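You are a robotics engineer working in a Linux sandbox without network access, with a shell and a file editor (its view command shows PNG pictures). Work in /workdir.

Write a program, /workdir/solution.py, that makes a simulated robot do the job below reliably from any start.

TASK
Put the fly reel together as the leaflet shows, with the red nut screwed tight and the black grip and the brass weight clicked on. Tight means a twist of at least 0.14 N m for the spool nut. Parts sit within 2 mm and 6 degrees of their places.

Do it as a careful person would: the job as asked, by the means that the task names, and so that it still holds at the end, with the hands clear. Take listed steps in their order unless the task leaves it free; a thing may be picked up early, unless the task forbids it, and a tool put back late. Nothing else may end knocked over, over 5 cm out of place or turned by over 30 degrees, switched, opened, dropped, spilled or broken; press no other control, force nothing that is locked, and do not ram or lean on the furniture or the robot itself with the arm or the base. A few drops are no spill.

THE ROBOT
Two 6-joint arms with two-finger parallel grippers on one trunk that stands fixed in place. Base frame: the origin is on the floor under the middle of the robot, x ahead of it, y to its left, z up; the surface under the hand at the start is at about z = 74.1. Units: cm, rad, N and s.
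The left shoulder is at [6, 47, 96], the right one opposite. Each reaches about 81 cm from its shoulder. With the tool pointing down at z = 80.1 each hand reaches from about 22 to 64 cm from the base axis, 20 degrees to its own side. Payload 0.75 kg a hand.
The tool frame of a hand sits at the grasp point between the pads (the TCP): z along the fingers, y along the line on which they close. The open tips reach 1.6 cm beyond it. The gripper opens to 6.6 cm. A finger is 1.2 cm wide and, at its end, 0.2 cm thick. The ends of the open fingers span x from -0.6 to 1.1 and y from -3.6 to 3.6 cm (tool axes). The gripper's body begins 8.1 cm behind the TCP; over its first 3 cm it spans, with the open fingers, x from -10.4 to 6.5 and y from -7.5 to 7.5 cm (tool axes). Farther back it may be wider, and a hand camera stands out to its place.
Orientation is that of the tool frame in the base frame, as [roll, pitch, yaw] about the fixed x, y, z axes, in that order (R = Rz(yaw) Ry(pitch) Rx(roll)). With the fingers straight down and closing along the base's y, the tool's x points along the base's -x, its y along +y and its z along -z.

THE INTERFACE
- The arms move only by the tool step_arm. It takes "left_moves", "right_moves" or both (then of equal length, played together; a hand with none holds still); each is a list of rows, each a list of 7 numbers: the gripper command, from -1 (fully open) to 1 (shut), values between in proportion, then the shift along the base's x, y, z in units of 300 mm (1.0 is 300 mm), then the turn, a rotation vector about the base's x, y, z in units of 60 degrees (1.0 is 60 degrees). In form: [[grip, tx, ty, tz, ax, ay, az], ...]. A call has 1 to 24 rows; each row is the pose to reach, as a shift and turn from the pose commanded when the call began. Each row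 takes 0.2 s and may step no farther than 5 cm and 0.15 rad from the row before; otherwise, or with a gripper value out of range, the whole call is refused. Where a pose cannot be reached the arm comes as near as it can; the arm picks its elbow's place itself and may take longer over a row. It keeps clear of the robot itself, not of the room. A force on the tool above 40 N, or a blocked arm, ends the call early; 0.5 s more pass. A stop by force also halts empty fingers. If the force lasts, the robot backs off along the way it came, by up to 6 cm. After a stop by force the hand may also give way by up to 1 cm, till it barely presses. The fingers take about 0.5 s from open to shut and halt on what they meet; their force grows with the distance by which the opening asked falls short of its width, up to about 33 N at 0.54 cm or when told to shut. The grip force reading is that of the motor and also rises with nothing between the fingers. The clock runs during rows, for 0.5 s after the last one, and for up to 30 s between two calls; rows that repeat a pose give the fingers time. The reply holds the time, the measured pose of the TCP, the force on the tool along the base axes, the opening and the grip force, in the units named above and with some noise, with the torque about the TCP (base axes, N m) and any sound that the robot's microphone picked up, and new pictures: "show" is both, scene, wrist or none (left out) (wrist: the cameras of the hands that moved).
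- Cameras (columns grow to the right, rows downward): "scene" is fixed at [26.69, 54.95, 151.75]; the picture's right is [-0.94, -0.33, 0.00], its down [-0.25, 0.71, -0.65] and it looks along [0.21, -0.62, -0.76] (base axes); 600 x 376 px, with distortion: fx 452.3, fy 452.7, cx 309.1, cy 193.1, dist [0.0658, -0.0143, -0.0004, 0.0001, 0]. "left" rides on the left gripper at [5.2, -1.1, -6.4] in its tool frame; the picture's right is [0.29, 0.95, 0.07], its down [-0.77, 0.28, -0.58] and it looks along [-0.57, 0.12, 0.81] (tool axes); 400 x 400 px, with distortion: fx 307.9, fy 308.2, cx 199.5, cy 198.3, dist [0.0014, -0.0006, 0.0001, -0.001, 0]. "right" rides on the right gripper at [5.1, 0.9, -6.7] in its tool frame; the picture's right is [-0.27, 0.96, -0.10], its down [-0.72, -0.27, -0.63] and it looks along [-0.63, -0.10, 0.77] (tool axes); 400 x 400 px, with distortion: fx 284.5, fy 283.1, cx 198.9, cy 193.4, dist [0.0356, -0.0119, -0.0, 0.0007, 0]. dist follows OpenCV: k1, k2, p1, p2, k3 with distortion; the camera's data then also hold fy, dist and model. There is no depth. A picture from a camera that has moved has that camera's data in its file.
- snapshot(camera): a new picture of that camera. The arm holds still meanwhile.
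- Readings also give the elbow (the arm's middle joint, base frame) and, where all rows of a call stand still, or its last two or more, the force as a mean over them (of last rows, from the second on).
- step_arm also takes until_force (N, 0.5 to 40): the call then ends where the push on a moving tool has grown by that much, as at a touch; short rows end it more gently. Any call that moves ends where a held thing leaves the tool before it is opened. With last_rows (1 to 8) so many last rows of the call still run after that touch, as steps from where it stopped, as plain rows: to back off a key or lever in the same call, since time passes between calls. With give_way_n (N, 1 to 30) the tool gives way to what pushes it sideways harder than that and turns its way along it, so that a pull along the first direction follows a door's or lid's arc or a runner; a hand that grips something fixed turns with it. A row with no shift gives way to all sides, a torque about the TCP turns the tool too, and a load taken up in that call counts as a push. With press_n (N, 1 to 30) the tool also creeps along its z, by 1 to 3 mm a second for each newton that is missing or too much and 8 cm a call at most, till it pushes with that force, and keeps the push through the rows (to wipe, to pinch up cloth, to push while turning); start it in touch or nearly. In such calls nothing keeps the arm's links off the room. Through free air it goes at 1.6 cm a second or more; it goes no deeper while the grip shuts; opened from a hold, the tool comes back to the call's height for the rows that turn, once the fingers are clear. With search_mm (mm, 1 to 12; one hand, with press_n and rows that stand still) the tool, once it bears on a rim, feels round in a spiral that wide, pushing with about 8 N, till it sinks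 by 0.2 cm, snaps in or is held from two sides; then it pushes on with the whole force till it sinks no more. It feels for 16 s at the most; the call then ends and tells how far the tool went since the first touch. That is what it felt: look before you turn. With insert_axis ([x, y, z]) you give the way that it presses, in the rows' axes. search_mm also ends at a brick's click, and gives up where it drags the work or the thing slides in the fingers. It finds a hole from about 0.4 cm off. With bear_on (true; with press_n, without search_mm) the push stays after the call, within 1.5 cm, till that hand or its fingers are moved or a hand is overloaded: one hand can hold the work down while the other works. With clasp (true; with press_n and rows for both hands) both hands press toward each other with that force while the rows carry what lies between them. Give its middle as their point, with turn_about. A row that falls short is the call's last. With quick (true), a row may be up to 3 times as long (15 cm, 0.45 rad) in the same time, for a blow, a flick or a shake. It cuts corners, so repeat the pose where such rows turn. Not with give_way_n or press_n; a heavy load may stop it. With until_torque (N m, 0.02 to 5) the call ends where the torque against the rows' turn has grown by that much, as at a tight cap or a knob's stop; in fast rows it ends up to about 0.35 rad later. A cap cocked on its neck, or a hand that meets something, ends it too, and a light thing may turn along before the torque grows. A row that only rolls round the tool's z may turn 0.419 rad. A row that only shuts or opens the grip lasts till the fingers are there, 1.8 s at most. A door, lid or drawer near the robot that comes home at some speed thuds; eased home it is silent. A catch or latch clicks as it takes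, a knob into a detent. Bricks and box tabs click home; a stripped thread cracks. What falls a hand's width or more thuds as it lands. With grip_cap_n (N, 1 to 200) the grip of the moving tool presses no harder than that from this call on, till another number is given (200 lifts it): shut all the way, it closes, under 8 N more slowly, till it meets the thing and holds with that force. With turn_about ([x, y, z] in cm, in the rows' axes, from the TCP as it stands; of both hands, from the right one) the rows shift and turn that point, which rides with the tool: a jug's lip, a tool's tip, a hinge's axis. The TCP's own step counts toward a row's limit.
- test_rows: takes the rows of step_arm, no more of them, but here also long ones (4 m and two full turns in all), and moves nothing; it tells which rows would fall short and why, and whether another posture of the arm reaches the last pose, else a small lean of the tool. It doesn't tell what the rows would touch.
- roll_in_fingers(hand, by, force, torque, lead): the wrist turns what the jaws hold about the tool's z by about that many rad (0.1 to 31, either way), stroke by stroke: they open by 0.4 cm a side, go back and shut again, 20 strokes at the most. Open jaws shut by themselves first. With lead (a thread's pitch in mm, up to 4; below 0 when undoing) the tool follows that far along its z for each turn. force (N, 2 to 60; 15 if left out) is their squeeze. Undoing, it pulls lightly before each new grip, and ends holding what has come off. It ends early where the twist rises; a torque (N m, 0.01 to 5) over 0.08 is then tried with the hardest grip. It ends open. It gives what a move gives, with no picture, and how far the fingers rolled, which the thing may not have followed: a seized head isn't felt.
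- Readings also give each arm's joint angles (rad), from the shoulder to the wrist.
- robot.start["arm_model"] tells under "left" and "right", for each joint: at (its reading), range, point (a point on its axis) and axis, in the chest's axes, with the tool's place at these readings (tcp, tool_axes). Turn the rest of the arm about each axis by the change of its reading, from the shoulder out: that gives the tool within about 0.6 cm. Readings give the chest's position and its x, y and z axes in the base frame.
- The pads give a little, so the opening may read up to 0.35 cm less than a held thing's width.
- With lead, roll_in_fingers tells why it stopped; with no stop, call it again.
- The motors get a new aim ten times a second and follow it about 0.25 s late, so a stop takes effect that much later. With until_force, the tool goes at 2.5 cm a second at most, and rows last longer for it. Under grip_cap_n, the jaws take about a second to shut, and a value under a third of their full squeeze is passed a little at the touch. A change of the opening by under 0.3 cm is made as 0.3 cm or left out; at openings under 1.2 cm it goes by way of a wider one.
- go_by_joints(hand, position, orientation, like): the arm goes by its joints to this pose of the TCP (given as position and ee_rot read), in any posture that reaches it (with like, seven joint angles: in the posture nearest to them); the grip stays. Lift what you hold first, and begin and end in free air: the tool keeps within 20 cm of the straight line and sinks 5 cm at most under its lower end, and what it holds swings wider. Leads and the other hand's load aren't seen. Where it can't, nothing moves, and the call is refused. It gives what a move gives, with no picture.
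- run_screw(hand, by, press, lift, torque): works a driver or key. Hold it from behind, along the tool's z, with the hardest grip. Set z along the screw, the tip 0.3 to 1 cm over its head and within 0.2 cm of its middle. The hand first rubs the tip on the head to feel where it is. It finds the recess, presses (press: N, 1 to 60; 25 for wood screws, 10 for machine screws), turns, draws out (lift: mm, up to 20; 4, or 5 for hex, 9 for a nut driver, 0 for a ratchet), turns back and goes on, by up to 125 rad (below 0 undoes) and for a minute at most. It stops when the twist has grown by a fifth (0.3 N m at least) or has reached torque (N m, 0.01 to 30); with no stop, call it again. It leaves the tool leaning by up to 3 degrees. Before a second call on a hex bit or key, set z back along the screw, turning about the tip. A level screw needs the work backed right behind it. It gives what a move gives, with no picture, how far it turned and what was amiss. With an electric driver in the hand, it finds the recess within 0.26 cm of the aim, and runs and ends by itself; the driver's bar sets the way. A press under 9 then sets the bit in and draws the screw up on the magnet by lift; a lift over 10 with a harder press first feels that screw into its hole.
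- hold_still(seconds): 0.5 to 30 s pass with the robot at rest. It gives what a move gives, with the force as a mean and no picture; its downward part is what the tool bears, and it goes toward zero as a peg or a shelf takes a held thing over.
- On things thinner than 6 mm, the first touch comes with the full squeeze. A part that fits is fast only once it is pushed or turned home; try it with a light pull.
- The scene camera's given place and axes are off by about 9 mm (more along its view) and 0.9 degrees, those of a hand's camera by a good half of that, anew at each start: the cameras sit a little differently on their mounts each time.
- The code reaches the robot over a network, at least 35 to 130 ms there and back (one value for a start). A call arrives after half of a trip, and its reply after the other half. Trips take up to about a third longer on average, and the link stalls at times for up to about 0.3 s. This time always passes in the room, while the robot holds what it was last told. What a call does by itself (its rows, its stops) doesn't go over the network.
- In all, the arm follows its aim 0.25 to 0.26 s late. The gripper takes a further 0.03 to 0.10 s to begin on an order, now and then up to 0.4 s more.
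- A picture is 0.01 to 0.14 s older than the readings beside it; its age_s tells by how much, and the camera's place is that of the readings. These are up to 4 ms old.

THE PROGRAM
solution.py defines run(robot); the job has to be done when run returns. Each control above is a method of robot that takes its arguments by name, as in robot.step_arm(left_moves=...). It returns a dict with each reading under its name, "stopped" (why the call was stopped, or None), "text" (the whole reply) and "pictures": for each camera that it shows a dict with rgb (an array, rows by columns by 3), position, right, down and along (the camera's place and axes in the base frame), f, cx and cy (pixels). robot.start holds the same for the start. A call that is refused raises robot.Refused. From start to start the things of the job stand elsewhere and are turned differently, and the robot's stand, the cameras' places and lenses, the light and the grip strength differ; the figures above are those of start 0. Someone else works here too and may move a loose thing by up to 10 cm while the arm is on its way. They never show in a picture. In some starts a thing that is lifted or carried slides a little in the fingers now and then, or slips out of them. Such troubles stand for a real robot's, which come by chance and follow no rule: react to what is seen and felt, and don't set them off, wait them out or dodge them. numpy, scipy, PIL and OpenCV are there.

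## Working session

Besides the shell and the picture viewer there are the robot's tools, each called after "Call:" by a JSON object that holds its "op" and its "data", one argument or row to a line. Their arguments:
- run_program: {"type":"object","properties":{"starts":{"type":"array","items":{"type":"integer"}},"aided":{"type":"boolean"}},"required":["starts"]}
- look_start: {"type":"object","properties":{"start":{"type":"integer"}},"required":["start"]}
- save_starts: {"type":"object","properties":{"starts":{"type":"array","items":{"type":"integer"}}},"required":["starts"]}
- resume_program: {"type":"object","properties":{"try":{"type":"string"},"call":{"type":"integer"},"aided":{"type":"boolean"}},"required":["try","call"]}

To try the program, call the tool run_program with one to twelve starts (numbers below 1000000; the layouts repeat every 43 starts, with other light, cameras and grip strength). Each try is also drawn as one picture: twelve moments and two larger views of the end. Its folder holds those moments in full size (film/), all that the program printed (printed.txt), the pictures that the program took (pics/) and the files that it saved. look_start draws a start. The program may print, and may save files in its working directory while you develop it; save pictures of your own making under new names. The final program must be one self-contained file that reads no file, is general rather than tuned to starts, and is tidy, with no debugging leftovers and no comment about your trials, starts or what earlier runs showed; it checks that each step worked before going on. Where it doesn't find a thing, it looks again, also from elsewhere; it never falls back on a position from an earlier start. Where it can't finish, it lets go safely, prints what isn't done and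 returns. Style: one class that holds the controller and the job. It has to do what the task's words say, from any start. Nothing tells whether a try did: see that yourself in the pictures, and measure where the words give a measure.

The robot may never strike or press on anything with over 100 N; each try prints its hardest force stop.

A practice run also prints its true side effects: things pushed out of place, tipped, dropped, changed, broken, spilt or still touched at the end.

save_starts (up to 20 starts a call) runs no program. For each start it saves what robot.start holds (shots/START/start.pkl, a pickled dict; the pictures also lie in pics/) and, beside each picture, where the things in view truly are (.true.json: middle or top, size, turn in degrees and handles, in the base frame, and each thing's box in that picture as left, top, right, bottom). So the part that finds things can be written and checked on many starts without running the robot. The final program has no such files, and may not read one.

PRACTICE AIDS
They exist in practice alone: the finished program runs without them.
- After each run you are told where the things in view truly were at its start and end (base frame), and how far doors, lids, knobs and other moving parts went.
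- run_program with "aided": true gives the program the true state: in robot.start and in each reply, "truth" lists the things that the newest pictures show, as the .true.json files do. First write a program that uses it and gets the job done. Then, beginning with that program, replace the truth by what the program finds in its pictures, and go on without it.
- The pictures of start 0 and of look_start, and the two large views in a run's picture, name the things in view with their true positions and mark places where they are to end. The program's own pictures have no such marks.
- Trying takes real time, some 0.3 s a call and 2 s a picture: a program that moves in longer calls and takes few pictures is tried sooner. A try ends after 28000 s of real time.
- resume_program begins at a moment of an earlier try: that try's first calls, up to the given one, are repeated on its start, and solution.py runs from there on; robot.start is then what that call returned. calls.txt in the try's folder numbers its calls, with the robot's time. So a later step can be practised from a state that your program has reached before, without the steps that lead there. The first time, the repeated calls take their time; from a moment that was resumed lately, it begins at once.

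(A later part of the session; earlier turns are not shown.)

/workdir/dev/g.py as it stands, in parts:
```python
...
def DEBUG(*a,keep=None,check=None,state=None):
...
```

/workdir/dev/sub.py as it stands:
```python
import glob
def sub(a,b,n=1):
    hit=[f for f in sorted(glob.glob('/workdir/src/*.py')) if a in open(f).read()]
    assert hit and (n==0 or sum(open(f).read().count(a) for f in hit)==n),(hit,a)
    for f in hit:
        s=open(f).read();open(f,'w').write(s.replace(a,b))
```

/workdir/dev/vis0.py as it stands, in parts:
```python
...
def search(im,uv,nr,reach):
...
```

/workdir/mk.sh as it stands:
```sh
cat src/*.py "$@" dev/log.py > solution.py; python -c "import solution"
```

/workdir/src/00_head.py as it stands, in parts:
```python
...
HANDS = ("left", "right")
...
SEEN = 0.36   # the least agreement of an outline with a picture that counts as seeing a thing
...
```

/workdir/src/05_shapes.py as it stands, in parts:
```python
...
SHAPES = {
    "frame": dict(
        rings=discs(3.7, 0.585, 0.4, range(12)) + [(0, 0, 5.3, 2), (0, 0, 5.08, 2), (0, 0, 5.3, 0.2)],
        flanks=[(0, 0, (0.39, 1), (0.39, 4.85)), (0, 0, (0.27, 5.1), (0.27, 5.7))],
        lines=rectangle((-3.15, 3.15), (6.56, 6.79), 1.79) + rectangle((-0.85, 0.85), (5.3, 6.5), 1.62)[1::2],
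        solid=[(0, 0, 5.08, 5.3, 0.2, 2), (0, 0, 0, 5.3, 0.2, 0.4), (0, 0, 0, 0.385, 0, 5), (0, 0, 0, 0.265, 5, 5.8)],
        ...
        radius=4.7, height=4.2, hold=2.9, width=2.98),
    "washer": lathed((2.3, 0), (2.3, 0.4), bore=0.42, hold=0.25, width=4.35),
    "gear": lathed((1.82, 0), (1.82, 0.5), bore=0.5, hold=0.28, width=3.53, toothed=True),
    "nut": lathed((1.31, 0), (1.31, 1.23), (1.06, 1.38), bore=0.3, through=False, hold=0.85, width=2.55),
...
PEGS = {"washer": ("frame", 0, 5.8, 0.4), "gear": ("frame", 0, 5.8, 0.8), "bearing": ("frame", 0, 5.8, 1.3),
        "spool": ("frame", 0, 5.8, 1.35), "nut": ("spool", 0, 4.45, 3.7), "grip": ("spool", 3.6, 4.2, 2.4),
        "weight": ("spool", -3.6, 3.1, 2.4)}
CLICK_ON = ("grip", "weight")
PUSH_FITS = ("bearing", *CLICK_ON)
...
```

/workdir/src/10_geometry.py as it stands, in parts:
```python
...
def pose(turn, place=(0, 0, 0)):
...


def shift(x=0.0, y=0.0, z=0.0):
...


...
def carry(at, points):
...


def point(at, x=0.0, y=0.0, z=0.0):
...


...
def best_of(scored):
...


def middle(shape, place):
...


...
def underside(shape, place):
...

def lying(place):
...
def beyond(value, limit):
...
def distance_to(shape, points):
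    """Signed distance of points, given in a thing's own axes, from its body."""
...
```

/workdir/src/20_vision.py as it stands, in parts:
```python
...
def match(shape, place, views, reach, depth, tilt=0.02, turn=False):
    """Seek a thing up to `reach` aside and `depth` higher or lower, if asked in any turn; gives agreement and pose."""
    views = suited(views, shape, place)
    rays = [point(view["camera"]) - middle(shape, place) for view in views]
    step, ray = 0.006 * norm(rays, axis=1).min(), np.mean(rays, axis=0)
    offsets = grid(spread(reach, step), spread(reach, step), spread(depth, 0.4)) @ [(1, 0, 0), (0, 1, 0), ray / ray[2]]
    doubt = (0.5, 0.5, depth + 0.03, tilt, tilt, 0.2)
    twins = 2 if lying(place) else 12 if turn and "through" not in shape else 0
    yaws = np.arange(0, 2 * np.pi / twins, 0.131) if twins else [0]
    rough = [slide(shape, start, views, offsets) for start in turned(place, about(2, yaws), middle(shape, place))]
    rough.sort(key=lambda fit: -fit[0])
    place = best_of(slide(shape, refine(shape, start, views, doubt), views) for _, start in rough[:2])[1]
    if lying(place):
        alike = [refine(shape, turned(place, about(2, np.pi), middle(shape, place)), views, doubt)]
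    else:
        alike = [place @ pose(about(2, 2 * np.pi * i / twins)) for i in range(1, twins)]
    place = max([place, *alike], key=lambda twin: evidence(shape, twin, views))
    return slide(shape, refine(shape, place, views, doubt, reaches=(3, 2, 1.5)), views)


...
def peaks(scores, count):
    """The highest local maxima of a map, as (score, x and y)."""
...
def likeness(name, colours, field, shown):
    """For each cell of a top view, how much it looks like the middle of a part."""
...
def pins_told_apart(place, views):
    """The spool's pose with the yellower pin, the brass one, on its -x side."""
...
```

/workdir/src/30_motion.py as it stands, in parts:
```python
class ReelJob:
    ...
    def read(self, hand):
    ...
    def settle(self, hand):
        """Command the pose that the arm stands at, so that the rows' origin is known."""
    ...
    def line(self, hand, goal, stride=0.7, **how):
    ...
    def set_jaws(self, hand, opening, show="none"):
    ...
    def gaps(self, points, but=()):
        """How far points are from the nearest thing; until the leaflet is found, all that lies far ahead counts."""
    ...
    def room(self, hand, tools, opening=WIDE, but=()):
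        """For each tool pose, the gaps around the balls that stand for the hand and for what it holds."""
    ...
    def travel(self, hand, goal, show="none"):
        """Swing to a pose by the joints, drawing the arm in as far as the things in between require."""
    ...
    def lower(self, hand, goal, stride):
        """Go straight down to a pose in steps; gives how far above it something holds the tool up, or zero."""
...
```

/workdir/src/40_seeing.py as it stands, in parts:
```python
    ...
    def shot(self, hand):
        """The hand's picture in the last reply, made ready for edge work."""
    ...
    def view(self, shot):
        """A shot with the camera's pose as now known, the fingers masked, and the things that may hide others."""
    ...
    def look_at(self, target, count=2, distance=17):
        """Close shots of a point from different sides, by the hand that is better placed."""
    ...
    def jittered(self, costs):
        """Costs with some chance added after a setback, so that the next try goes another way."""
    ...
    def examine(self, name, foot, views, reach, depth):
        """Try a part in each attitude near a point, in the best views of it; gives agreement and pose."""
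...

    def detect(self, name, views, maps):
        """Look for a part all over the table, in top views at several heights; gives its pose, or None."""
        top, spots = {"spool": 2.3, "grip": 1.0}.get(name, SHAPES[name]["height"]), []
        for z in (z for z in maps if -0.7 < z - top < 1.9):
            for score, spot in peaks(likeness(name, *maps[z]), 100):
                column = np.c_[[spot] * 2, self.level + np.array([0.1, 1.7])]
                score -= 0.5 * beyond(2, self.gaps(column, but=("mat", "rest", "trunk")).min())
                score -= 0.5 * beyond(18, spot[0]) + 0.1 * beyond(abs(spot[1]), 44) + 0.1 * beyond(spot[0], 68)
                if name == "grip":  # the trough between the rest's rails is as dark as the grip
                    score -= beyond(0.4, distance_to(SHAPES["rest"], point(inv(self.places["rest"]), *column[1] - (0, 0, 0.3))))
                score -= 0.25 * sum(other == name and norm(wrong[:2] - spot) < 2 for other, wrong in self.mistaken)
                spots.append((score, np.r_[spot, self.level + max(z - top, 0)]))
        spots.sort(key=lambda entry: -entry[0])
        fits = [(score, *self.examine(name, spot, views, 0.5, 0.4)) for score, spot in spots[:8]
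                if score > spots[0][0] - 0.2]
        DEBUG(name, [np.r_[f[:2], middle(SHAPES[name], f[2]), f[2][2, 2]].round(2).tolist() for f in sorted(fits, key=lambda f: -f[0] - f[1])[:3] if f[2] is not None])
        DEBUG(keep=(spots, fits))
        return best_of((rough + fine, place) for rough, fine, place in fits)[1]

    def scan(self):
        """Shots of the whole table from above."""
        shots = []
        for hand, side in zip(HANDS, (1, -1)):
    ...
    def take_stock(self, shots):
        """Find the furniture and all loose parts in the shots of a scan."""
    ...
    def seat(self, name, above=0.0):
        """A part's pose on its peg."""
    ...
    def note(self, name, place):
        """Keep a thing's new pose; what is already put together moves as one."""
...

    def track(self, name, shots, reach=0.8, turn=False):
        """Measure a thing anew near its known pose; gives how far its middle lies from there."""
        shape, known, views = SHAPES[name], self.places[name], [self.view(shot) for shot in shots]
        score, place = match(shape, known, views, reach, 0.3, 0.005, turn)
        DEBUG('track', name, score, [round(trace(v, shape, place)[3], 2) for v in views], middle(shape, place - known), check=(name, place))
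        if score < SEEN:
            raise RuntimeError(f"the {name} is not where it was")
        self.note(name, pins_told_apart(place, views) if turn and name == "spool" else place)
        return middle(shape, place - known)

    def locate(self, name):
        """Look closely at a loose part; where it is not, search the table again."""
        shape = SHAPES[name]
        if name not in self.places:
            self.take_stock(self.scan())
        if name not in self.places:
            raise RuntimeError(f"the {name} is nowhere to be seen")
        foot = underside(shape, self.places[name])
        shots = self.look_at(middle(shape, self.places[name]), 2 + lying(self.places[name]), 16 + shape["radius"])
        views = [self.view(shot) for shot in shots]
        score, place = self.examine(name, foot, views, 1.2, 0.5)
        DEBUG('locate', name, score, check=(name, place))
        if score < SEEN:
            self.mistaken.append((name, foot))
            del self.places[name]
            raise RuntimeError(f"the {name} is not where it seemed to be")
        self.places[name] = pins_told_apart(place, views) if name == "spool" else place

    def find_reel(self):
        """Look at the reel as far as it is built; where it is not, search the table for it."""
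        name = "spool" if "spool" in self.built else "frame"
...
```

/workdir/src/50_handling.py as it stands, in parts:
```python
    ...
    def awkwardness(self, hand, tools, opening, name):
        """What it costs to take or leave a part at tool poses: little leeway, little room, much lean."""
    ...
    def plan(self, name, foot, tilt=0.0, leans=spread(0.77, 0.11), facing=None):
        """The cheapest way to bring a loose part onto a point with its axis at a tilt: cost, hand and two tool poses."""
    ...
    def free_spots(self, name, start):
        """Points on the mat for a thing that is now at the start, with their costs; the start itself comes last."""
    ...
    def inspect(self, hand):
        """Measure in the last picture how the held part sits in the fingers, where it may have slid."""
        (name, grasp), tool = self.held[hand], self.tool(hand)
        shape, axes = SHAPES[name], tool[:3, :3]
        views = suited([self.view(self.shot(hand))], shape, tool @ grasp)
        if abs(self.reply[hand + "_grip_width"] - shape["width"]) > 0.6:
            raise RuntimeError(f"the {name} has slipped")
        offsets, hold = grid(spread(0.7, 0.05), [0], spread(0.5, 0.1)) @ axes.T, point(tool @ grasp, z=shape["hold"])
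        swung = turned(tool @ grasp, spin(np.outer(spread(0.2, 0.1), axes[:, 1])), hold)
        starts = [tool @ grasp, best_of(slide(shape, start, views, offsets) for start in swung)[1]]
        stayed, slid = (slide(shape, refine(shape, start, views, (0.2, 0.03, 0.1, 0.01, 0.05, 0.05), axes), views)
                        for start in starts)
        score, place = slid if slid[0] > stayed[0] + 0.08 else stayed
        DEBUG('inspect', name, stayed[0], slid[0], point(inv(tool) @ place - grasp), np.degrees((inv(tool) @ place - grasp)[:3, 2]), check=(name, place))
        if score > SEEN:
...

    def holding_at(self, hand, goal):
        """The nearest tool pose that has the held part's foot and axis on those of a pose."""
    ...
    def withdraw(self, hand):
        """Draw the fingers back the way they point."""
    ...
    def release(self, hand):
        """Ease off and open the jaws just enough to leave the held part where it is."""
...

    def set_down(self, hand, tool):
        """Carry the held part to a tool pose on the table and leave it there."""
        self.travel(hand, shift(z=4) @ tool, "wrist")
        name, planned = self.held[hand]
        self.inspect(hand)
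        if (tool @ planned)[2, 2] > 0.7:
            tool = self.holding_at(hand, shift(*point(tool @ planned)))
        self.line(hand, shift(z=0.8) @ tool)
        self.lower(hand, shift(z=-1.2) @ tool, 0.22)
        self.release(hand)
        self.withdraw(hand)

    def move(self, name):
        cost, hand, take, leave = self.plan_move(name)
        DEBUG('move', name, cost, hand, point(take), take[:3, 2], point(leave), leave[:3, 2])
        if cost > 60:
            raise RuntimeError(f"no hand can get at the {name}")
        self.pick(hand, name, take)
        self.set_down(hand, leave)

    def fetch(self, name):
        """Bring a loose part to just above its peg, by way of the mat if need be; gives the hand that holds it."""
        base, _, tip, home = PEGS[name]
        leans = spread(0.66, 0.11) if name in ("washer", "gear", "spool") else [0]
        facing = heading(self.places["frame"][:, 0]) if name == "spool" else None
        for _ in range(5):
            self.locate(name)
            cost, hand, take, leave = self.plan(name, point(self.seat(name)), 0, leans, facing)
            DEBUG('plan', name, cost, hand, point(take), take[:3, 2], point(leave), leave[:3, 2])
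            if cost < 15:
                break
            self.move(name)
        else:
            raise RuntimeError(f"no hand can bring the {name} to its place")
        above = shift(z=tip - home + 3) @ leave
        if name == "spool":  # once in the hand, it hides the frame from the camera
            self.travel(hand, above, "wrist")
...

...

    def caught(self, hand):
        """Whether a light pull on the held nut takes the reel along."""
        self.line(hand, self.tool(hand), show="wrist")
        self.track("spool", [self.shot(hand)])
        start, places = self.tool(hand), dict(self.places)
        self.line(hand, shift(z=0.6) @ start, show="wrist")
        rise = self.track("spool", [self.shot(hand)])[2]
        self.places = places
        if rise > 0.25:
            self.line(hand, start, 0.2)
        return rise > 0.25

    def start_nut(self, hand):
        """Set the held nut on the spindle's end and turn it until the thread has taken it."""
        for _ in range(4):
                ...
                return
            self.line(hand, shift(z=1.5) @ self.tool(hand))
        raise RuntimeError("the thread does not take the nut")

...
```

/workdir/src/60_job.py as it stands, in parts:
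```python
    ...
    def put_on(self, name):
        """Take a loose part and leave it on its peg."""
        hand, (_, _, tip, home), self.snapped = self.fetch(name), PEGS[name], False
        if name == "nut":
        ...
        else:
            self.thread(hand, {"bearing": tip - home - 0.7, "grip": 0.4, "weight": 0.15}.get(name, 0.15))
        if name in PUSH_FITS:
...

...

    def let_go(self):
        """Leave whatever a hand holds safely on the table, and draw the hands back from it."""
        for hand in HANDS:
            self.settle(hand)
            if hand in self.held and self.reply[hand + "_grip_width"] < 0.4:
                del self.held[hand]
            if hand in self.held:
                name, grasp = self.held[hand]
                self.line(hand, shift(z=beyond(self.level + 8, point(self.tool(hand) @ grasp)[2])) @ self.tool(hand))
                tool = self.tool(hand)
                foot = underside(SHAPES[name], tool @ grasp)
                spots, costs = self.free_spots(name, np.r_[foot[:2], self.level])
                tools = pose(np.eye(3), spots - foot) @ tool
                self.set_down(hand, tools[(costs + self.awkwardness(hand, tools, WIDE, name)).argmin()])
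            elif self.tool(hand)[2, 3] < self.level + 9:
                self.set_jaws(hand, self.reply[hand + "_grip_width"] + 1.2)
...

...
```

```bash
cd /workdir/dev && cat >> sub.py <<'E'
def redef(name,text):
    """replace the def (method or function) called name"""
    import re
    for f in sorted(glob.glob('/workdir/src/*.py')):
        s=open(f).read();m=re.search(r'^( *)def %s\('%name,s,re.M)
        if m:
            e=re.compile(r'\n\n+(?= {0,%d}\S)|\n*\Z'%len(m[1])).search(s,m.end())
            open(f,'w').write(s[:m.start()]+text.strip('\n')+s[e.start():]);return
    raise KeyError(name)
E
python - <<'E'
from sub import *
sub('depth + 0.03, tilt','depth + 0.008, tilt')
sub('''def track(self, name, shots, reach=0.8, turn=False):''','''def track(self, name, shots, reach=0.8, turn=False):''')
sub('''        score, place = match(shape, known, views, reach, 0.3, 0.005, turn)''','''        score, place = match(shape, known, views, reach, 0.3 * (shape["radius"] > 4), 0.005, turn)''')
sub('"""Measure a thing anew near its known pose; gives how far its middle lies from there."""','"""Measure a thing anew near its known pose, a small one at its known height; gives the difference."""')
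sub('hold=0.25, width=4.35','hold=0.15, width=4.35')
sub('hold=0.28, width=3.53','hold=0.18, width=3.5')
sub('"grip": 0.4, "weight": 0.15}.get(name, 0.15))','"grip": 0.4, "weight": 0.15}.get(name, 0.25))')
redef('detect','''
    def detect(self, name, views, maps):
        """Look for a part all over the table, in top views at several heights; gives its pose, or None."""
        top, spots = {"spool": 2.3, "grip": 1.0}.get(name, SHAPES[name]["height"]), []
        near = carry(self.places["mat"], SHAPES["mat"]["lines"])[..., 0].min()
        for z in (z for z in maps if -0.7 < z - top < 1.9):
            for score, spot in peaks(likeness(name, *maps[z]), 100):
                column = np.c_[[spot] * 2, self.level + np.array([0.1, 1.4])]
                score -= 0.5 * beyond(2, self.gaps(column, but=("mat", "rest", "trunk")).min())
                score -= min(0.05 * beyond(near + 1, spot[0]), 0.3) + 0.5 * beyond(18, spot[0])
                score -= 0.1 * beyond(np.abs(spot), (68, 44)).sum()
                score -= 0.25 * sum(other == name and norm(wrong[:2] - spot) < 2 for other, wrong in self.mistaken)
                if name == "grip":  # the trough between the rest's rails is as dark as the grip
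                    score -= beyond(0.4, distance_to(SHAPES["rest"], carry(inv(self.places["rest"]), column))[1])
                spots.append((score, np.r_[spot, self.level + max(z - top, 0)]))
        spots.sort(key=lambda entry: -entry[0])
        fits = [(score, *self.examine(name, spot, views, 0.5, 0.4)) for score, spot in spots[:8]
                if score > spots[0][0] - 0.2]
        DEBUG(name, [np.r_[f[:2], middle(SHAPES[name], f[2]), f[2][2, 2]].round(2).tolist() for f in sorted(fits, key=lambda f: -f[0] - f[1])[:3] if f[2] is not None])
        DEBUG(keep=(spots, fits))
        return best_of((rough + fine, place) for rough, fine, place in fits)[1]
''')
redef('locate','''
    def locate(self, name):
        """Look closely at a loose part; where it is not, search the table again."""
        shape = SHAPES[name]
        for _ in range(3):
            if name not in self.places:
                self.take_stock(self.scan())
            if name not in self.places:
                break
            known = self.places[name]
            shots = self.look_at(middle(shape, known), 2 + lying(known), 16 + shape["radius"])
            views = [self.view(shot) for shot in shots]
            score, place = self.examine(name, underside(shape, known), views, 1.2, 0.5)
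            DEBUG('locate', name, score, check=(name, place))
            if score > SEEN:
                self.places[name] = pins_told_apart(place, views) if name == "spool" else place
                return
            self.mistaken.append((name, middle(shape, self.places.pop(name))))
        raise RuntimeError(f"the {name} is nowhere to be seen")
''')
redef('caught','''
    def caught(self, hand):
        """Whether a light pull on the held nut takes the reel along."""
        self.line(hand, self.tool(hand), show="wrist")
        self.track("spool", [self.shot(hand)], turn=True)
        start, places = self.tool(hand), dict(self.places)
        try:
            self.line(hand, shift(z=0.9) @ start, show="wrist")
            self.note("spool", shift(*point(self.tool(hand) - start) / 2) @ places["spool"])
            return self.track("spool", [self.shot(hand)])[2] > -0.05
        finally:
            self.places = places
            self.line(hand, start, 0.2)
''')
sub('self.line(hand, shift(z=1.5) @ self.tool(hand))\n        raise','self.line(hand, shift(z=2) @ self.tool(hand))\n        raise')
redef('set_down','''
    def set_down(self, hand, tool):
        """Carry the held part to a tool pose on the table and leave it there."""
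        self.travel(hand, shift(z=4) @ tool, "wrist")
        name, planned = self.held[hand]
        self.inspect(hand)
        if (tool @ planned)[2, 2] > 0.7:
            tool = self.holding_at(hand, shift(*point(tool @ planned)))
        self.line(hand, shift(z=0.8) @ tool)
        self.lower(hand, shift(z=-1.2) @ tool, 0.22)
        self.release(hand)
        self.withdraw(hand)

    def put_aside(self, hand):
        """Set the held part down on a free spot nearby, turned as it is."""
        name, grasp = self.held[hand]
        self.line(hand, shift(z=beyond(self.level + 8, point(self.tool(hand) @ grasp)[2])) @ self.tool(hand))
        foot = underside(SHAPES[name], self.tool(hand) @ grasp)
        spots, costs = self.free_spots(name, np.r_[foot[:2], self.level])
        tools = pose(np.eye(3), spots - foot) @ self.tool(hand)
        costs += self.awkwardness(hand, tools, SHAPES[name]["width"] + 1.3, name)
        self.set_down(hand, tools[self.jittered(costs).argmin()])

    def holds(self, hand):
        """Whether the jaws still stand about as wide as the part that they took."""
        width = self.reply[hand + "_grip_width"]
        return hand in self.held and abs(width - SHAPES[self.held[hand][0]]["width"]) < 0.5

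    def on_peg(self, hand):
        """Whether the held part has its peg in it."""
        name, grasp = self.held[hand]
        if name == "frame":
            return False
        off = point(inv(self.seat(name)) @ self.tool(hand) @ grasp)
        return norm(off[:2]) < 0.5 and off[2] < PEGS[name][2] - PEGS[name][3] + 0.1
''')
redef('let_go','''
    def let_go(self):
        """Leave whatever a hand holds on its peg or on the table, and draw the hands back."""
        for hand in HANDS:
            self.settle(hand)
            if not self.holds(hand):
                self.held.pop(hand, None)
            elif self.on_peg(hand):
                self.release(hand)
            else:
                self.put_aside(hand)
            if self.room(hand, self.tool(hand)).min() < 1.5 and self.tool(hand)[2, 3] < self.level + 9:
                self.set_jaws(hand, self.reply[hand + "_grip_width"] + 0.6)
                self.withdraw(hand)
''')
sub('''        if abs(self.reply[hand + "_grip_width"] - shape["width"]) > 0.6:
''','''        if not self.holds(hand):
''')
E
cd .. && sh mk.sh
```

```text
(no output)
```

Call:
{"op": "run_program", "data": {
  "starts": [0,5],
  "aided": true
}}

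```text
start 0: the program ran to its end; ended at 1179 s after 597 calls; force stops 0; side effects: none; picture: runs/023_start0/film.png
truly, at the start (base frame, cm): reel frame middle [44.9, 1.4, 77.3], turned -84.0 degrees; cork washer middle [35.3, 19.2, 76.1], turned 86.0 degrees; click gear middle [42.1, 19.8, 76.2], turned -71.0 degrees; ball bearing middle [44.4, 25.9, 75.0], turned -127.0 degrees; line spool middle [53.2, -19.7, 76.5], turned 49.0 degrees; spool nut middle [56.0, -7.2, 75.1], turned 98.0 degrees; crank grip middle [39.0, -25.0, 75.3], turned -121.0 degrees; counterweight middle [34.7, -24.5, 75.0], turned 35.0 degrees; washer rest middle [41.7, 20.2, 75.2], turned 96.0 degrees; rubber work mat middle [43.6, 1.3, 74.3], turned -84.0 degrees
truly, at the end (base frame, cm): reel frame middle [37.4, 3.4, 77.3], turned -84.0 degrees; cork washer middle [46.7, 11.5, 74.6], turned 127.0 degrees; line spool middle [53.2, -19.8, 76.5], turned 49.0 degrees; spool nut middle [56.0, -7.3, 75.1], turned 98.0 degrees; crank grip middle [38.6, -24.8, 75.2], turned 161.0 degrees; counterweight middle [34.7, -24.5, 75.0], turned 35.0 degrees; washer rest middle [41.8, 20.2, 75.2], turned 96.0 degrees
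Not done: washer, gear, bearing, spool, nut, grip, weight
cpu 168 calls 597

start 5: the program ran to its end; ended at 1305 s after 672 calls; force stops 0; side effects: none; picture: runs/023_start5/film.png
truly, at the start (base frame, cm): reel frame middle [36.2, -8.0, 77.5], turned -88.0 degrees; cork washer middle [27.6, 7.9, 76.3], turned -78.0 degrees; click gear middle [34.1, 8.7, 76.4], turned -85.0 degrees; ball bearing middle [30.2, 14.2, 75.2], turned -7.0 degrees; line spool middle [41.4, -24.6, 76.7], turned 32.0 degrees; spool nut middle [26.6, -8.1, 75.3], turned -52.0 degrees; crank grip middle [40.9, -33.7, 75.4], turned 83.0 degrees; counterweight middle [29.0, -34.0, 75.2], turned -147.0 degrees; washer rest middle [34.1, 8.7, 75.4], turned 95.0 degrees; rubber work mat middle [35.0, -8.1, 74.5], turned -88.0 degrees; fly reel leaflet middle [60.5, -7.9, 87.6], turned -91.0 degrees
truly, at the end (base frame, cm): reel frame middle [37.6, -3.8, 77.5], turned -88.0 degrees; cork washer middle [31.3, -14.1, 74.8], turned -79.0 degrees; click gear middle [34.1, 8.8, 76.4], turned -85.0 degrees; ball bearing middle [30.2, 14.2, 75.2], turned -7.0 degrees; line spool middle [41.5, -24.6, 76.7], turned 32.0 degrees; spool nut middle [26.6, -8.1, 75.3], turned -52.0 degrees; crank grip middle [41.3, -33.7, 75.4], turned 5.0 degrees; counterweight middle [29.0, -33.9, 75.2], turned -147.0 degrees; washer rest middle [34.1, 8.8, 75.4], turned 95.0 degrees; rubber work mat middle [35.0, -8.1, 74.5], turned -88.0 degrees; fly reel leaflet middle [60.5, -7.9, 87.6], turned -91.0 degrees
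Not done: washer, gear, bearing, spool, nut, grip, weight
cpu 201 calls 672
```

```bash
cd /workdir && grep -h "plan\|move\|Setback\|locate" runs/023_start0/debug.txt | head -12; grep -h "grasp\|inspect" runs/023_start*/debug.txt | awk '/grasp/{printf "%s ",$4}'; echo;  grep -h "inspect" runs/023_start*/debug.txt | awk '$5-$4>0.05'
```

```text
48 move frame 2.21 left [44.46  1.75 79.48] [ 0.15 -0.15 -0.98] [36.79  3.83 79.57] [ 0.15 -0.15 -0.98]
69 locate washer 0.85 | TRUE washer [ 0.29  0.33 -0.22] tilt 0/0
69 plan washer 17.37 left [35.87 19.53 77.13] [-0.  0. -1.] [37.26  3.51 76.11] [ 0. -0. -1.]
69 move washer 2.88 left [35.31 19.53 77.13] [-0. -0. -1.] [42.62 12.53 75.77] [-0. -0. -1.]
86 locate washer 0.90 | TRUE washer [ 0.29  0.43 -0.12] tilt 0/0
86 plan washer 16.64 left [43.23 12.38 75.73] [-0.  0. -1.] [37.26  3.51 76.11] [ 0. -0. -1.]
86 move washer 1.65 left [43.13 12.28 75.73] [ 0. -0. -1.] [43.04 12.29 75.77] [ 0. -0. -1.]
103 locate washer 0.90 | TRUE washer [ 0.23  0.38 -0.17] tilt 1/0
103 plan washer 16.63 left [43.18 12.44 75.68] [-0.  0. -1.] [37.26  3.5  76.11] [ 0. -0. -1.]
103 move washer 1.66 left [43.07 12.35 75.68] [ 0. -0. -1.] [43.04 12.29 75.77] [ 0. -0. -1.]
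122 locate washer 0.90 | TRUE washer [ 0.25  0.35 -0.15] tilt 0/0
122 plan washer 16.65 left [43.19 12.2  75.7 ] [ 0. -0. -1.] [37.26  3.51 76.11] [ 0. -0. -1.]
0.71 4.47 4.28 4.28 4.26 4.47 4.45 4.28 4.30 4.47 4.26 4.47 4.30 4.45 4.43 4.47 4.47 4.47 4.30 4.47 4.47 4.45 4.45 4.47 4.26 4.47 0.68 4.26 4.48 4.45 4.26 4.41 4.48 4.29 4.48 4.45 4.45 4.48 4.41 4.29 4.48 4.26 4.48 4.48 4.29 4.29 4.29 4.48 4.41 4.48 4.41 4.33 4.29 4.45 4.48 4.45 4.48 
215 inspect washer 0.68 0.90 [ 0.15 -0.02  0.1 ] [1.28 0.05 0.01] | TRUE washer [ 0.31  0.33 -0.21] tilt 1/0
530 inspect washer 0.65 0.83 [-0.19 -0.   -0.1 ] [ 0.16  0.88 -0.01] | TRUE washer [ 0.32  0.48 -0.21] tilt 1/3
584 inspect washer 0.82 0.87 [ 0.08 -0.01  0.03] [0.16 0.1  0.02] | TRUE washer [ 0.29  0.45 -0.13] tilt 1/0
211 inspect washer 0.82 0.89 [ 0.   -0.01 -0.04] [ 0.43 -0.01  0.  ] | TRUE washer [ 0.23 -0.12 -0.16] tilt 0/0
251 inspect washer 0.82 0.91 [ 0.   -0.01  0.14] [4.16 0.1  0.18] | TRUE washer [ 0.19 -0.16 -0.22] tilt 4/1
556 inspect washer 0.02 0.88 [-0.45 -0.03  0.08] [4.08 0.15 0.15] | TRUE washer [ 0.25 -0.17 -0.2 ] tilt 4/1
```

```bash
cd /workdir/dev && python - <<'E'
from sub import *
sub('CLICK_ON = (','''# How far above its home a part is when it has slid down its peg as far as the fingers take it without force.
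SLID = {"washer": 0.25, "gear": 0.25, "bearing": 3.8, "spool": 0.15, "nut": 0.6, "grip": 0.4, "weight": 0.15}
CLICK_ON = (''')
sub('''{"bearing": tip - home - 0.7, "grip": 0.4, "weight": 0.15}.get(name, 0.25))''','SLID[name])')
sub('hand, (_, _, tip, home), self.snapped = self.fetch(name), PEGS[name], False','hand, self.snapped = self.fetch(name), False')
sub('''        for _ in range(5):
            self.locate(name)
            cost, hand, take, leave = self.plan(name, point(self.seat(name)), 0, leans, facing)''','''        for moves in range(5):
            self.locate(name)
            cost, hand, take, leave = self.plan(name, point(self.seat(name, 0.5)), 0, leans, facing)''')
sub('if cost < 15:','if cost < 12 + 10 * moves:')
sub('above = shift(z=tip - home + 3) @ leave','above = shift(z=tip - home + 2.5) @ leave')
E
cd .. && sh mk.sh; grep -B8 "^556 inspect" runs/023_start5/debug.txt
```

```text
547 locate washer 0.91 | TRUE washer [ 0.22 -0.16 -0.06] tilt 0/0
547 plan washer 16.51 right [ 31.24 -14.46  75.99] [-0. -0. -1.] [36.89 -4.03 76.34] [-0. -0. -1.]
547 move washer 0.03 right [ 31.59 -14.73  75.99] [-0.  0. -1.] [ 31.47 -14.66  75.98] [ 0. -0. -1.]
549 track washer 0.95 [1.] [-0.06 -0.01 -0.  ] | TRUE washer [ 0.16 -0.17 -0.06] tilt 0/0
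550 track washer 0.94 [1. 1.] [ 0.01  0.01 -0.  ] | TRUE washer [ 0.17 -0.16 -0.07] tilt 0/0
551 track washer 0.91 [1. 1.] [0.03 0.   0.  ] | TRUE washer [ 0.2  -0.16 -0.07] tilt 0/0
553 pick [0.08 0.   0.12]
554 grasp washer 4.33 31.90
556 inspect washer 0.02 0.88 [-0.45 -0.03  0.08] [4.08 0.15 0.15] | TRUE washer [ 0.25 -0.17 -0.2 ] tilt 4/1
```

Call:
{"op": "run_program", "data": {
  "starts": [0,5],
  "aided": true
}}

```text
start 0: the program ran to its end; ended at 986 s after 512 calls; force stops 0; side effects: none; picture: runs/024_start0/film.png
truly, at the start (base frame, cm): reel frame middle [44.9, 1.4, 77.3], turned -84.0 degrees; cork washer middle [35.3, 19.2, 76.1], turned 86.0 degrees; click gear middle [42.1, 19.8, 76.2], turned -71.0 degrees; ball bearing middle [44.4, 25.9, 75.0], turned -127.0 degrees; line spool middle [53.2, -19.7, 76.5], turned 49.0 degrees; spool nut middle [56.0, -7.2, 75.1], turned 98.0 degrees; crank grip middle [39.0, -25.0, 75.3], turned -121.0 degrees; counterweight middle [34.7, -24.5, 75.0], turned 35.0 degrees; washer rest middle [41.7, 20.2, 75.2], turned 96.0 degrees; rubber work mat middle [43.6, 1.3, 74.3], turned -84.0 degrees
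truly, at the end (base frame, cm): reel frame middle [36.5, 3.9, 77.3], turned -101.0 degrees; line spool middle [35.7, 4.0, 77.9], turned -107.0 degrees; spool nut middle [35.7, 4.0, 80.2], turned -77.0 degrees; crank grip middle [34.7, 0.6, 79.7], turned -171.0 degrees; counterweight middle [36.7, 7.4, 78.7], turned 33.0 degrees; washer rest middle [41.7, 20.2, 75.2], turned 96.0 degrees
The reel is put together.
cpu 85 calls 512

start 5: the program ran to its end; ended at 973 s after 496 calls; force stops 0; side effects: none; picture: runs/024_start5/film.png
truly, at the start (base frame, cm): reel frame middle [36.2, -8.0, 77.5], turned -88.0 degrees; cork washer middle [27.6, 7.9, 76.3], turned -78.0 degrees; click gear middle [34.1, 8.7, 76.4], turned -85.0 degrees; ball bearing middle [30.2, 14.2, 75.2], turned -7.0 degrees; line spool middle [41.4, -24.6, 76.7], turned 32.0 degrees; spool nut middle [26.6, -8.1, 75.3], turned -52.0 degrees; crank grip middle [40.9, -33.7, 75.4], turned 83.0 degrees; counterweight middle [29.0, -34.0, 75.2], turned -147.0 degrees; washer rest middle [34.1, 8.7, 75.4], turned 95.0 degrees; rubber work mat middle [35.0, -8.1, 74.5], turned -88.0 degrees; fly reel leaflet middle [60.5, -7.9, 87.6], turned -91.0 degrees
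truly, at the end (base frame, cm): reel frame middle [37.0, -4.3, 77.5], turned -105.0 degrees; line spool middle [36.2, -4.1, 78.1], turned -101.0 degrees; spool nut middle [36.2, -4.1, 80.4], turned 166.0 degrees; crank grip middle [35.5, -7.6, 79.8], turned 82.0 degrees; counterweight middle [36.9, -0.6, 79.0], turned -146.0 degrees; washer rest middle [34.1, 8.8, 75.4], turned 96.0 degrees; rubber work mat middle [35.0, -8.1, 74.5], turned -88.0 degrees; fly reel leaflet middle [60.5, -7.9, 87.6], turned -91.0 degrees
The reel is put together.
cpu 103 calls 496
```

```bash
cd /workdir && sed -n '/===== nut/,$p' runs/024_start0/debug.txt | cut -c1-170 | grep -v "lower\|track [ngw]" | awk '!/twist 0.55/ || $4>1.7 || $NF+0>0.11' | sed -n '8,200p'
```

```text
238 locate nut 0.55 | TRUE nut [ 0.22  0.39 -0.13] tilt 0/0
238 plan nut 0.00 left [32.84 12.42 76.43] [ 0.  0. -1.] [36.28  3.87 82.2 ] [-0. -0. -1.]
242 pick [-0.02 -0.01 -0.04]
243 grasp nut 2.54 32.70
247 twist -3.47 -2.59 [36.28  4.56 85.04] [ 10.3 -13.9  -2.2] [ 0.3   0.11 -0.04]
247 inspect nut 0.50 0.49 [-0.05 -0.   -0.03] [-0.6 -0.   0. ] | TRUE nut [ 0.4   0.38 -0.14] tilt 0/1
247 track spool 0.89 [0.62] [ 0.02 -0.03 -0.07] | TRUE spool [ 0.37  0.41 -0.02] tilt 0/0 dyaw 0
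248 inspect nut 0.49 0.45 [ 0.01 -0.   -0.01] [ 0.15  0.03 -0.  ] | TRUE nut [ 0.41  0.32 -0.11] tilt 1/1
248 track spool 0.88 [0.57] [ 0.02 -0.01 -0.  ] | TRUE spool [ 0.39  0.4  -0.03] tilt 0/0 dyaw 0
262 twist 0.55 1.75 [36.17  4.02 81.92] [-1.4  3.2 13.1] [-0.3  -0.09  0.08]
263 twist 0.55 2.30 [36.16  4.14 81.91] [ 1.8 -2.5 13.3] [-0.24 -0.06  0.12]
264 track spool 0.83 [0.57] [0.03 0.08 0.  ] | TRUE spool [ 0.42  0.38 -0.03] tilt 0/0 dyaw 0
265 track spool 0.82 [0.57] [-0.06  0.13  0.17] | TRUE spool [0.42 0.38 0.01] tilt 1/1 dyaw 0
271 track spool 0.84 [0.93 0.92] [0.01 0.01 0.08] | TRUE spool [0.34 0.39 0.05] tilt 0/0 dyaw 0
271 gauge nut 0.57 [-0.03  0.01  0.42] [-0.59 -0.83] 0.00 | TRUE nut [ 0.44  0.41 -0.04] tilt 1/0
275 twist -0.00 -2.60 [36.45  4.46 82.26] [ 2.3 -4.2 -1.2] [ 0.26  0.12 -0.02]
275 track spool 0.89 [0.68] [ 0.04 -0.03 -0.06] | TRUE spool [ 0.38  0.36 -0.01] tilt 0/0 dyaw 0
277 grasp nut 2.56 33.50
285 twist 0.55 1.76 [36.32  4.08 81.92] [ 1.5 -3.8 17.1] [0.32 0.19 0.05]
286 twist 0.55 2.30 [36.29  4.16 81.89] [ 7.  -9.4 15.8] [0.32 0.28 0.11]
290 twist -4.90 -2.60 [36.56  4.42 81.67] [ 6.4 -7.4 -1.4] [ 0.05  0.13 -0.02]
290 track spool 0.90 [0.68] [-0.04  0.06  0.  ] | TRUE spool [ 0.33  0.42 -0.  ] tilt 0/0 dyaw 0
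292 grasp nut 2.58 32.60
300 twist 0.55 1.77 [36.16  4.11 81.89] [ 5.9 -8.4 16.4] [0.37 0.23 0.11]
301 twist 0.55 2.31 [36.17  4.22 81.85] [ 6.1 -6.9 16.6] [0.32 0.21 0.1 ]
305 twist -4.91 -2.59 [36.43  4.63 81.26] [ 11.1 -13.7  -3.8] [0.23 0.24 0.01]
305 track spool 0.90 [0.65] [-0.08  0.03 -0.03] | TRUE spool [ 0.35  0.35 -0.04] tilt 0/0 dyaw 0
307 grasp nut 2.58 32.90
315 twist 0.55 1.77 [36.01  4.1  81.82] [ 5.6 -7.8 16.4] [0.36 0.19 0.08]
316 twist 0.55 2.32 [35.99  4.25 81.79] [ 4.2 -8.2 17.4] [0.33 0.19 0.07]
320 twist -4.92 -2.60 [36.28  4.67 81.31] [ 2.  -3.4 -3.1] [-0.24 -0.1   0.  ]
320 track spool 0.90 [0.66] [-0.08 -0.02  0.01] | TRUE spool [ 0.37  0.33 -0.02] tilt 0/0 dyaw 1
322 grasp nut 2.54 32.70
324 twist 0.55 -1.51 [36.42  4.33 81.74] [-6.9  9.5 10.1] [-0.39 -0.12  0.12]
330 twist 0.55 1.76 [36.07  4.13 81.68] [-2.   2.8 14. ] [-0.25 -0.14  0.11]
331 twist 0.55 2.30 [36.08  4.21 81.68] [-4.8  4.5 14.3] [-0.19 -0.08  0.09]
335 twist -4.90 -2.59 [36.24  4.61 81.06] [ 10.3 -14.4  -2.6] [ 0.2   0.24 -0.02]
335 track spool 0.89 [0.66] [ 0.01 -0.   -0.01] | TRUE spool [ 0.38  0.33 -0.04] tilt 0/0 dyaw 0
337 grasp nut 2.56 32.80
345 twist 0.55 1.76 [36.04  4.13 81.5 ] [ 1.4 -1.6 15.9] [ 0.02 -0.01  0.07]
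346 twist 0.55 2.30 [36.04  4.24 81.49] [ 5.  -6.2 16.2] [0.32 0.25 0.1 ]
350 twist -4.91 -2.59 [36.32  4.47 81.3 ] [ 7.9 -9.9 -1.7] [0.11 0.11 0.01]
350 track spool 0.88 [0.7] [-0.05  0.04  0.01] | TRUE spool [ 0.33  0.37 -0.03] tilt 0/0 dyaw 1
352 grasp nut 2.58 32.70
360 twist 0.55 1.76 [35.97  4.18 81.54] [ 5.  -8.3 16.5] [0.32 0.23 0.06]
361 twist 0.55 2.31 [35.96  4.29 81.54] [ 5.8 -7.9 16.2] [0.36 0.23 0.03]
365 twist -4.91 -2.60 [36.23  4.65 81.22] [ 4.  -6.  -3.2] [-0.18 -0.21 -0.05]
365 track spool 0.90 [0.66] [-0.03  0.02  0.  ] | TRUE spool [ 0.4   0.39 -0.03] tilt 0/0 dyaw 0
367 grasp nut 2.58 33.30
373 twist 0.55 0.66 [36.07  3.89 81.46] [-1.6  3.3 12.5] [-0.19 -0.05  0.13]
375 twist 0.03 1.23 [35.88  3.99 81.16] [-2.9  2.4 17.8] [-0.22 -0.13  0.13]
376 twist 0.03 1.25 [35.88  4.   81.14] [ 3.7 -8.2 17.4] [0.25 0.21 0.22]
377 twist 0.03 1.28 [35.86  4.01 81.11] [-4.3  2.9 16.8] [-0.01 -0.16  0.09]
378 twist 0.03 1.30 [35.85  4.01 81.07] [-3.8  3.2 15.8] [ 0.   -0.24  0.1 ]
383 track spool 0.86 [0.94 0.88] [-0.07  0.08 -0.01] | TRUE spool [ 0.33  0.37 -0.03] tilt 0/0 dyaw 1
383 gauge nut 0.61 [ 0.03 -0.02 -0.15] [ 0.03 -0.14] 0.00 | TRUE nut [ 0.41  0.34 -0.19] tilt 0/0
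383 ===== grip t 754.30 cpu 71.95
388 locate grip 0.70 | TRUE grip [ 0.53  0.36 -0.11] tilt 86/85
388 plan grip inf left [ 40.1  -22.72  74.94] [-0.45 -0.89 -0.07] [35.19  0.61 81.91] [-0. -0. -1.]
388 move grip 9.70 right [ 40.   -22.93  75.91] [-0.3  -0.6  -0.74] [32.21 12.21 77.36] [ 0.58  0.38 -0.72]
393 pick [-0.02 -0.03 -0.15]
394 grasp grip 1.64 33.40
396 inspect grip 0.81 0.91 [-0.01  0.02  0.2 ] [-5.35 -0.87  5.96] | TRUE grip [ 0.55  0.55 -0.3 ] tilt 8/1
409 locate grip 0.61 | TRUE grip [ 0.28  0.3  -0.19] tilt 1/0
409 plan grip 0.00 left [32.64 12.77 77.52] [ 0.  0. -1.] [35.38  1.13 81.91] [ 0.  0. -1.]
414 pick [ 0.07 -0.07 -0.02]
415 grasp grip 1.64 33.40
417 inspect grip 0.59 0.60 [-0.09  0.02 -0.05] [ 0.13 -0.02  0.  ] | TRUE grip [ 0.35  0.29 -0.18] tilt 1/1
417 track spool 0.89 [0.47] [-0.01 -0.01 -0.05] | TRUE spool [ 0.32  0.36 -0.08] tilt 0/0 dyaw 0
418 inspect grip 0.43 0.45 [ 0.    0.   -0.01] [-0.41 -0.06 -0.  ] | TRUE grip [ 0.33  0.34 -0.15] tilt 0/1
418 track spool 0.88 [0.39] [-0.03  0.    0.02] | TRUE spool [ 0.29  0.36 -0.07] tilt 0/0 dyaw 0
426 press 7.00 [-0.12 -0.04 -0.07] [-0.6 -0.6  6.3]
427 press 7.00 [-0.14 -0.08 -0.11] [-1.6  1.7 10.5]
   # 428 ['heard: snap']
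428 press 11.00 [-0.12 -0.08 -0.26] [ 3.2 -7.3 13.2]
433 track spool 0.87 [0.89 0.84] [-0.    0.09  0.06] | TRUE spool [ 0.39  0.35 -0.01] tilt 0/1 dyaw 0
433 gauge grip 0.67 [ 0.01 -0.01 -0.06] [0.19 0.02] 0.00 | TRUE grip [ 0.41  0.38 -0.05] tilt 0/1
433 ===== weight t 851.10 cpu 77.22
436 locate weight 0.82 | TRUE weight [ 0.51  0.41 -0.03] tilt 0/0
436 plan weight inf left [ 34.93 -24.09  76.37] [-0. -0. -1.] [37.34  7.91 80.71] [ 0.  0. -1.]
436 move weight 7.77 right [ 35.35 -24.33  76.37] [ 0. -0. -1.] [34.88 -5.54 76.32] [ 0. -0. -1.]
439 pick [ 0.1   0.06 -0.01]
440 grasp weight 1.30 33.20
442 inspect weight 0.74 0.79 [-0.02  0.01  0.03] [-1.43 -0.01  0.02] | TRUE weight [ 0.4   0.44 -0.12] tilt 1/0
453 locate weight 0.77 | TRUE weight [0.35 0.4  0.07] tilt 0/0
453 plan weight inf left [34.48 -5.3  76.47] [-0. -0. -1.] [37.34  7.91 80.71] [ 0.  0. -1.]
453 move weight 5.58 left [34.75 -4.88 76.43] [-0.   -0.11 -0.99] [32.8  13.02 76.24] [-0.   -0.11 -0.99]
457 pick [ 0.05  0.07 -0.06]
458 grasp weight 1.28 32.50
460 inspect weight 0.85 0.86 [ 0.07 -0.01  0.03] [-2.    0.01 -0.21] | TRUE weight [ 0.27  0.28 -0.01] tilt 2/1
470 locate weight 0.81 | TRUE weight [ 0.35  0.34 -0.16] tilt 1/0
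470 plan weight 0.05 left [32.85 12.93 76.24] [-0. -0. -1.] [37.06  8.2  80.71] [ 0.  0. -1.]
473 pick [-0.05 -0.04 -0.06]
474 grasp weight 1.28 33.20
476 inspect weight 0.80 0.82 [-0.02 -0.   -0.  ] [-1.68 -0.01  0.03] | TRUE weight [ 0.38  0.43 -0.11] tilt 2/0
476 track spool 0.86 [0.56] [ 0.01 -0.02 -0.01] | TRUE spool [ 0.4   0.34 -0.02] tilt 0/0 dyaw 0
477 inspect weight 0.61 0.59 [ 0.01 -0.01  0.01] [-0.68  0.01  0.03] | TRUE weight [ 0.31  0.35 -0.23] tilt 1/2
477 track spool 0.86 [0.47] [ 0.01 -0.01 -0.01] | TRUE spool [ 0.41  0.32 -0.03] tilt 0/0 dyaw 0
482 press 7.00 [-0.03  0.04 -0.11] [-3.9  4.3  6.8]
483 press 7.00 [ 0.04 -0.02 -0.17] [-2.4  1.8 12.1]
484 press 11.00 [ 0.04 -0.   -0.21] [ 3.6 -3.4 14.5]
485 press 15.00 [ 0.04 -0.   -0.27] [ 4.8 -5.1 17.6]
486 press 19.00 [ 0.01  0.05 -0.38] [ 7.1 -6.9 20. ]
491 track spool 0.85 [0.75 0.59] [-0.   -0.07 -0.01] | TRUE spool [ 0.4   0.36 -0.04] tilt 0/1 dyaw 1
491 gauge weight 0.69 [ 0.02 -0.05  0.1 ] [1.79 0.93] 0.00 | TRUE weight [ 0.3   0.34 -0.07] tilt 2/1
493 track spool 0.84 [0.49] [-0.01 -0.    0.01] | TRUE spool [ 0.4   0.35 -0.04] tilt 1/1 dyaw 1
500 press 7.00 [ 0.05 -0.01 -0.19] [ 1.4 -1.5  8.4]
501 press 11.00 [ 0.02  0.01 -0.23] [ 1.8 -3.  14. ]
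502 press 15.00 [ 0.03  0.01 -0.23] [-1.6  2.8 18.5]
   # 503 ['heard: snap']
503 press 19.00 [ 0.03 -0.01 -0.35] [-0.8  0.  21.3]
508 track spool 0.87 [0.76 0.71] [-0.02 -0.02  0.03] | TRUE spool [ 0.38  0.34 -0.  ] tilt 1/2 dyaw 1
508 gauge weight 0.73 [ 0.01 -0.05 -0.13] [0.01 0.85] 0.00 | TRUE weight [ 0.33  0.41 -0.1 ] tilt 1/2
The reel is put together.
cpu 85 calls 512
```

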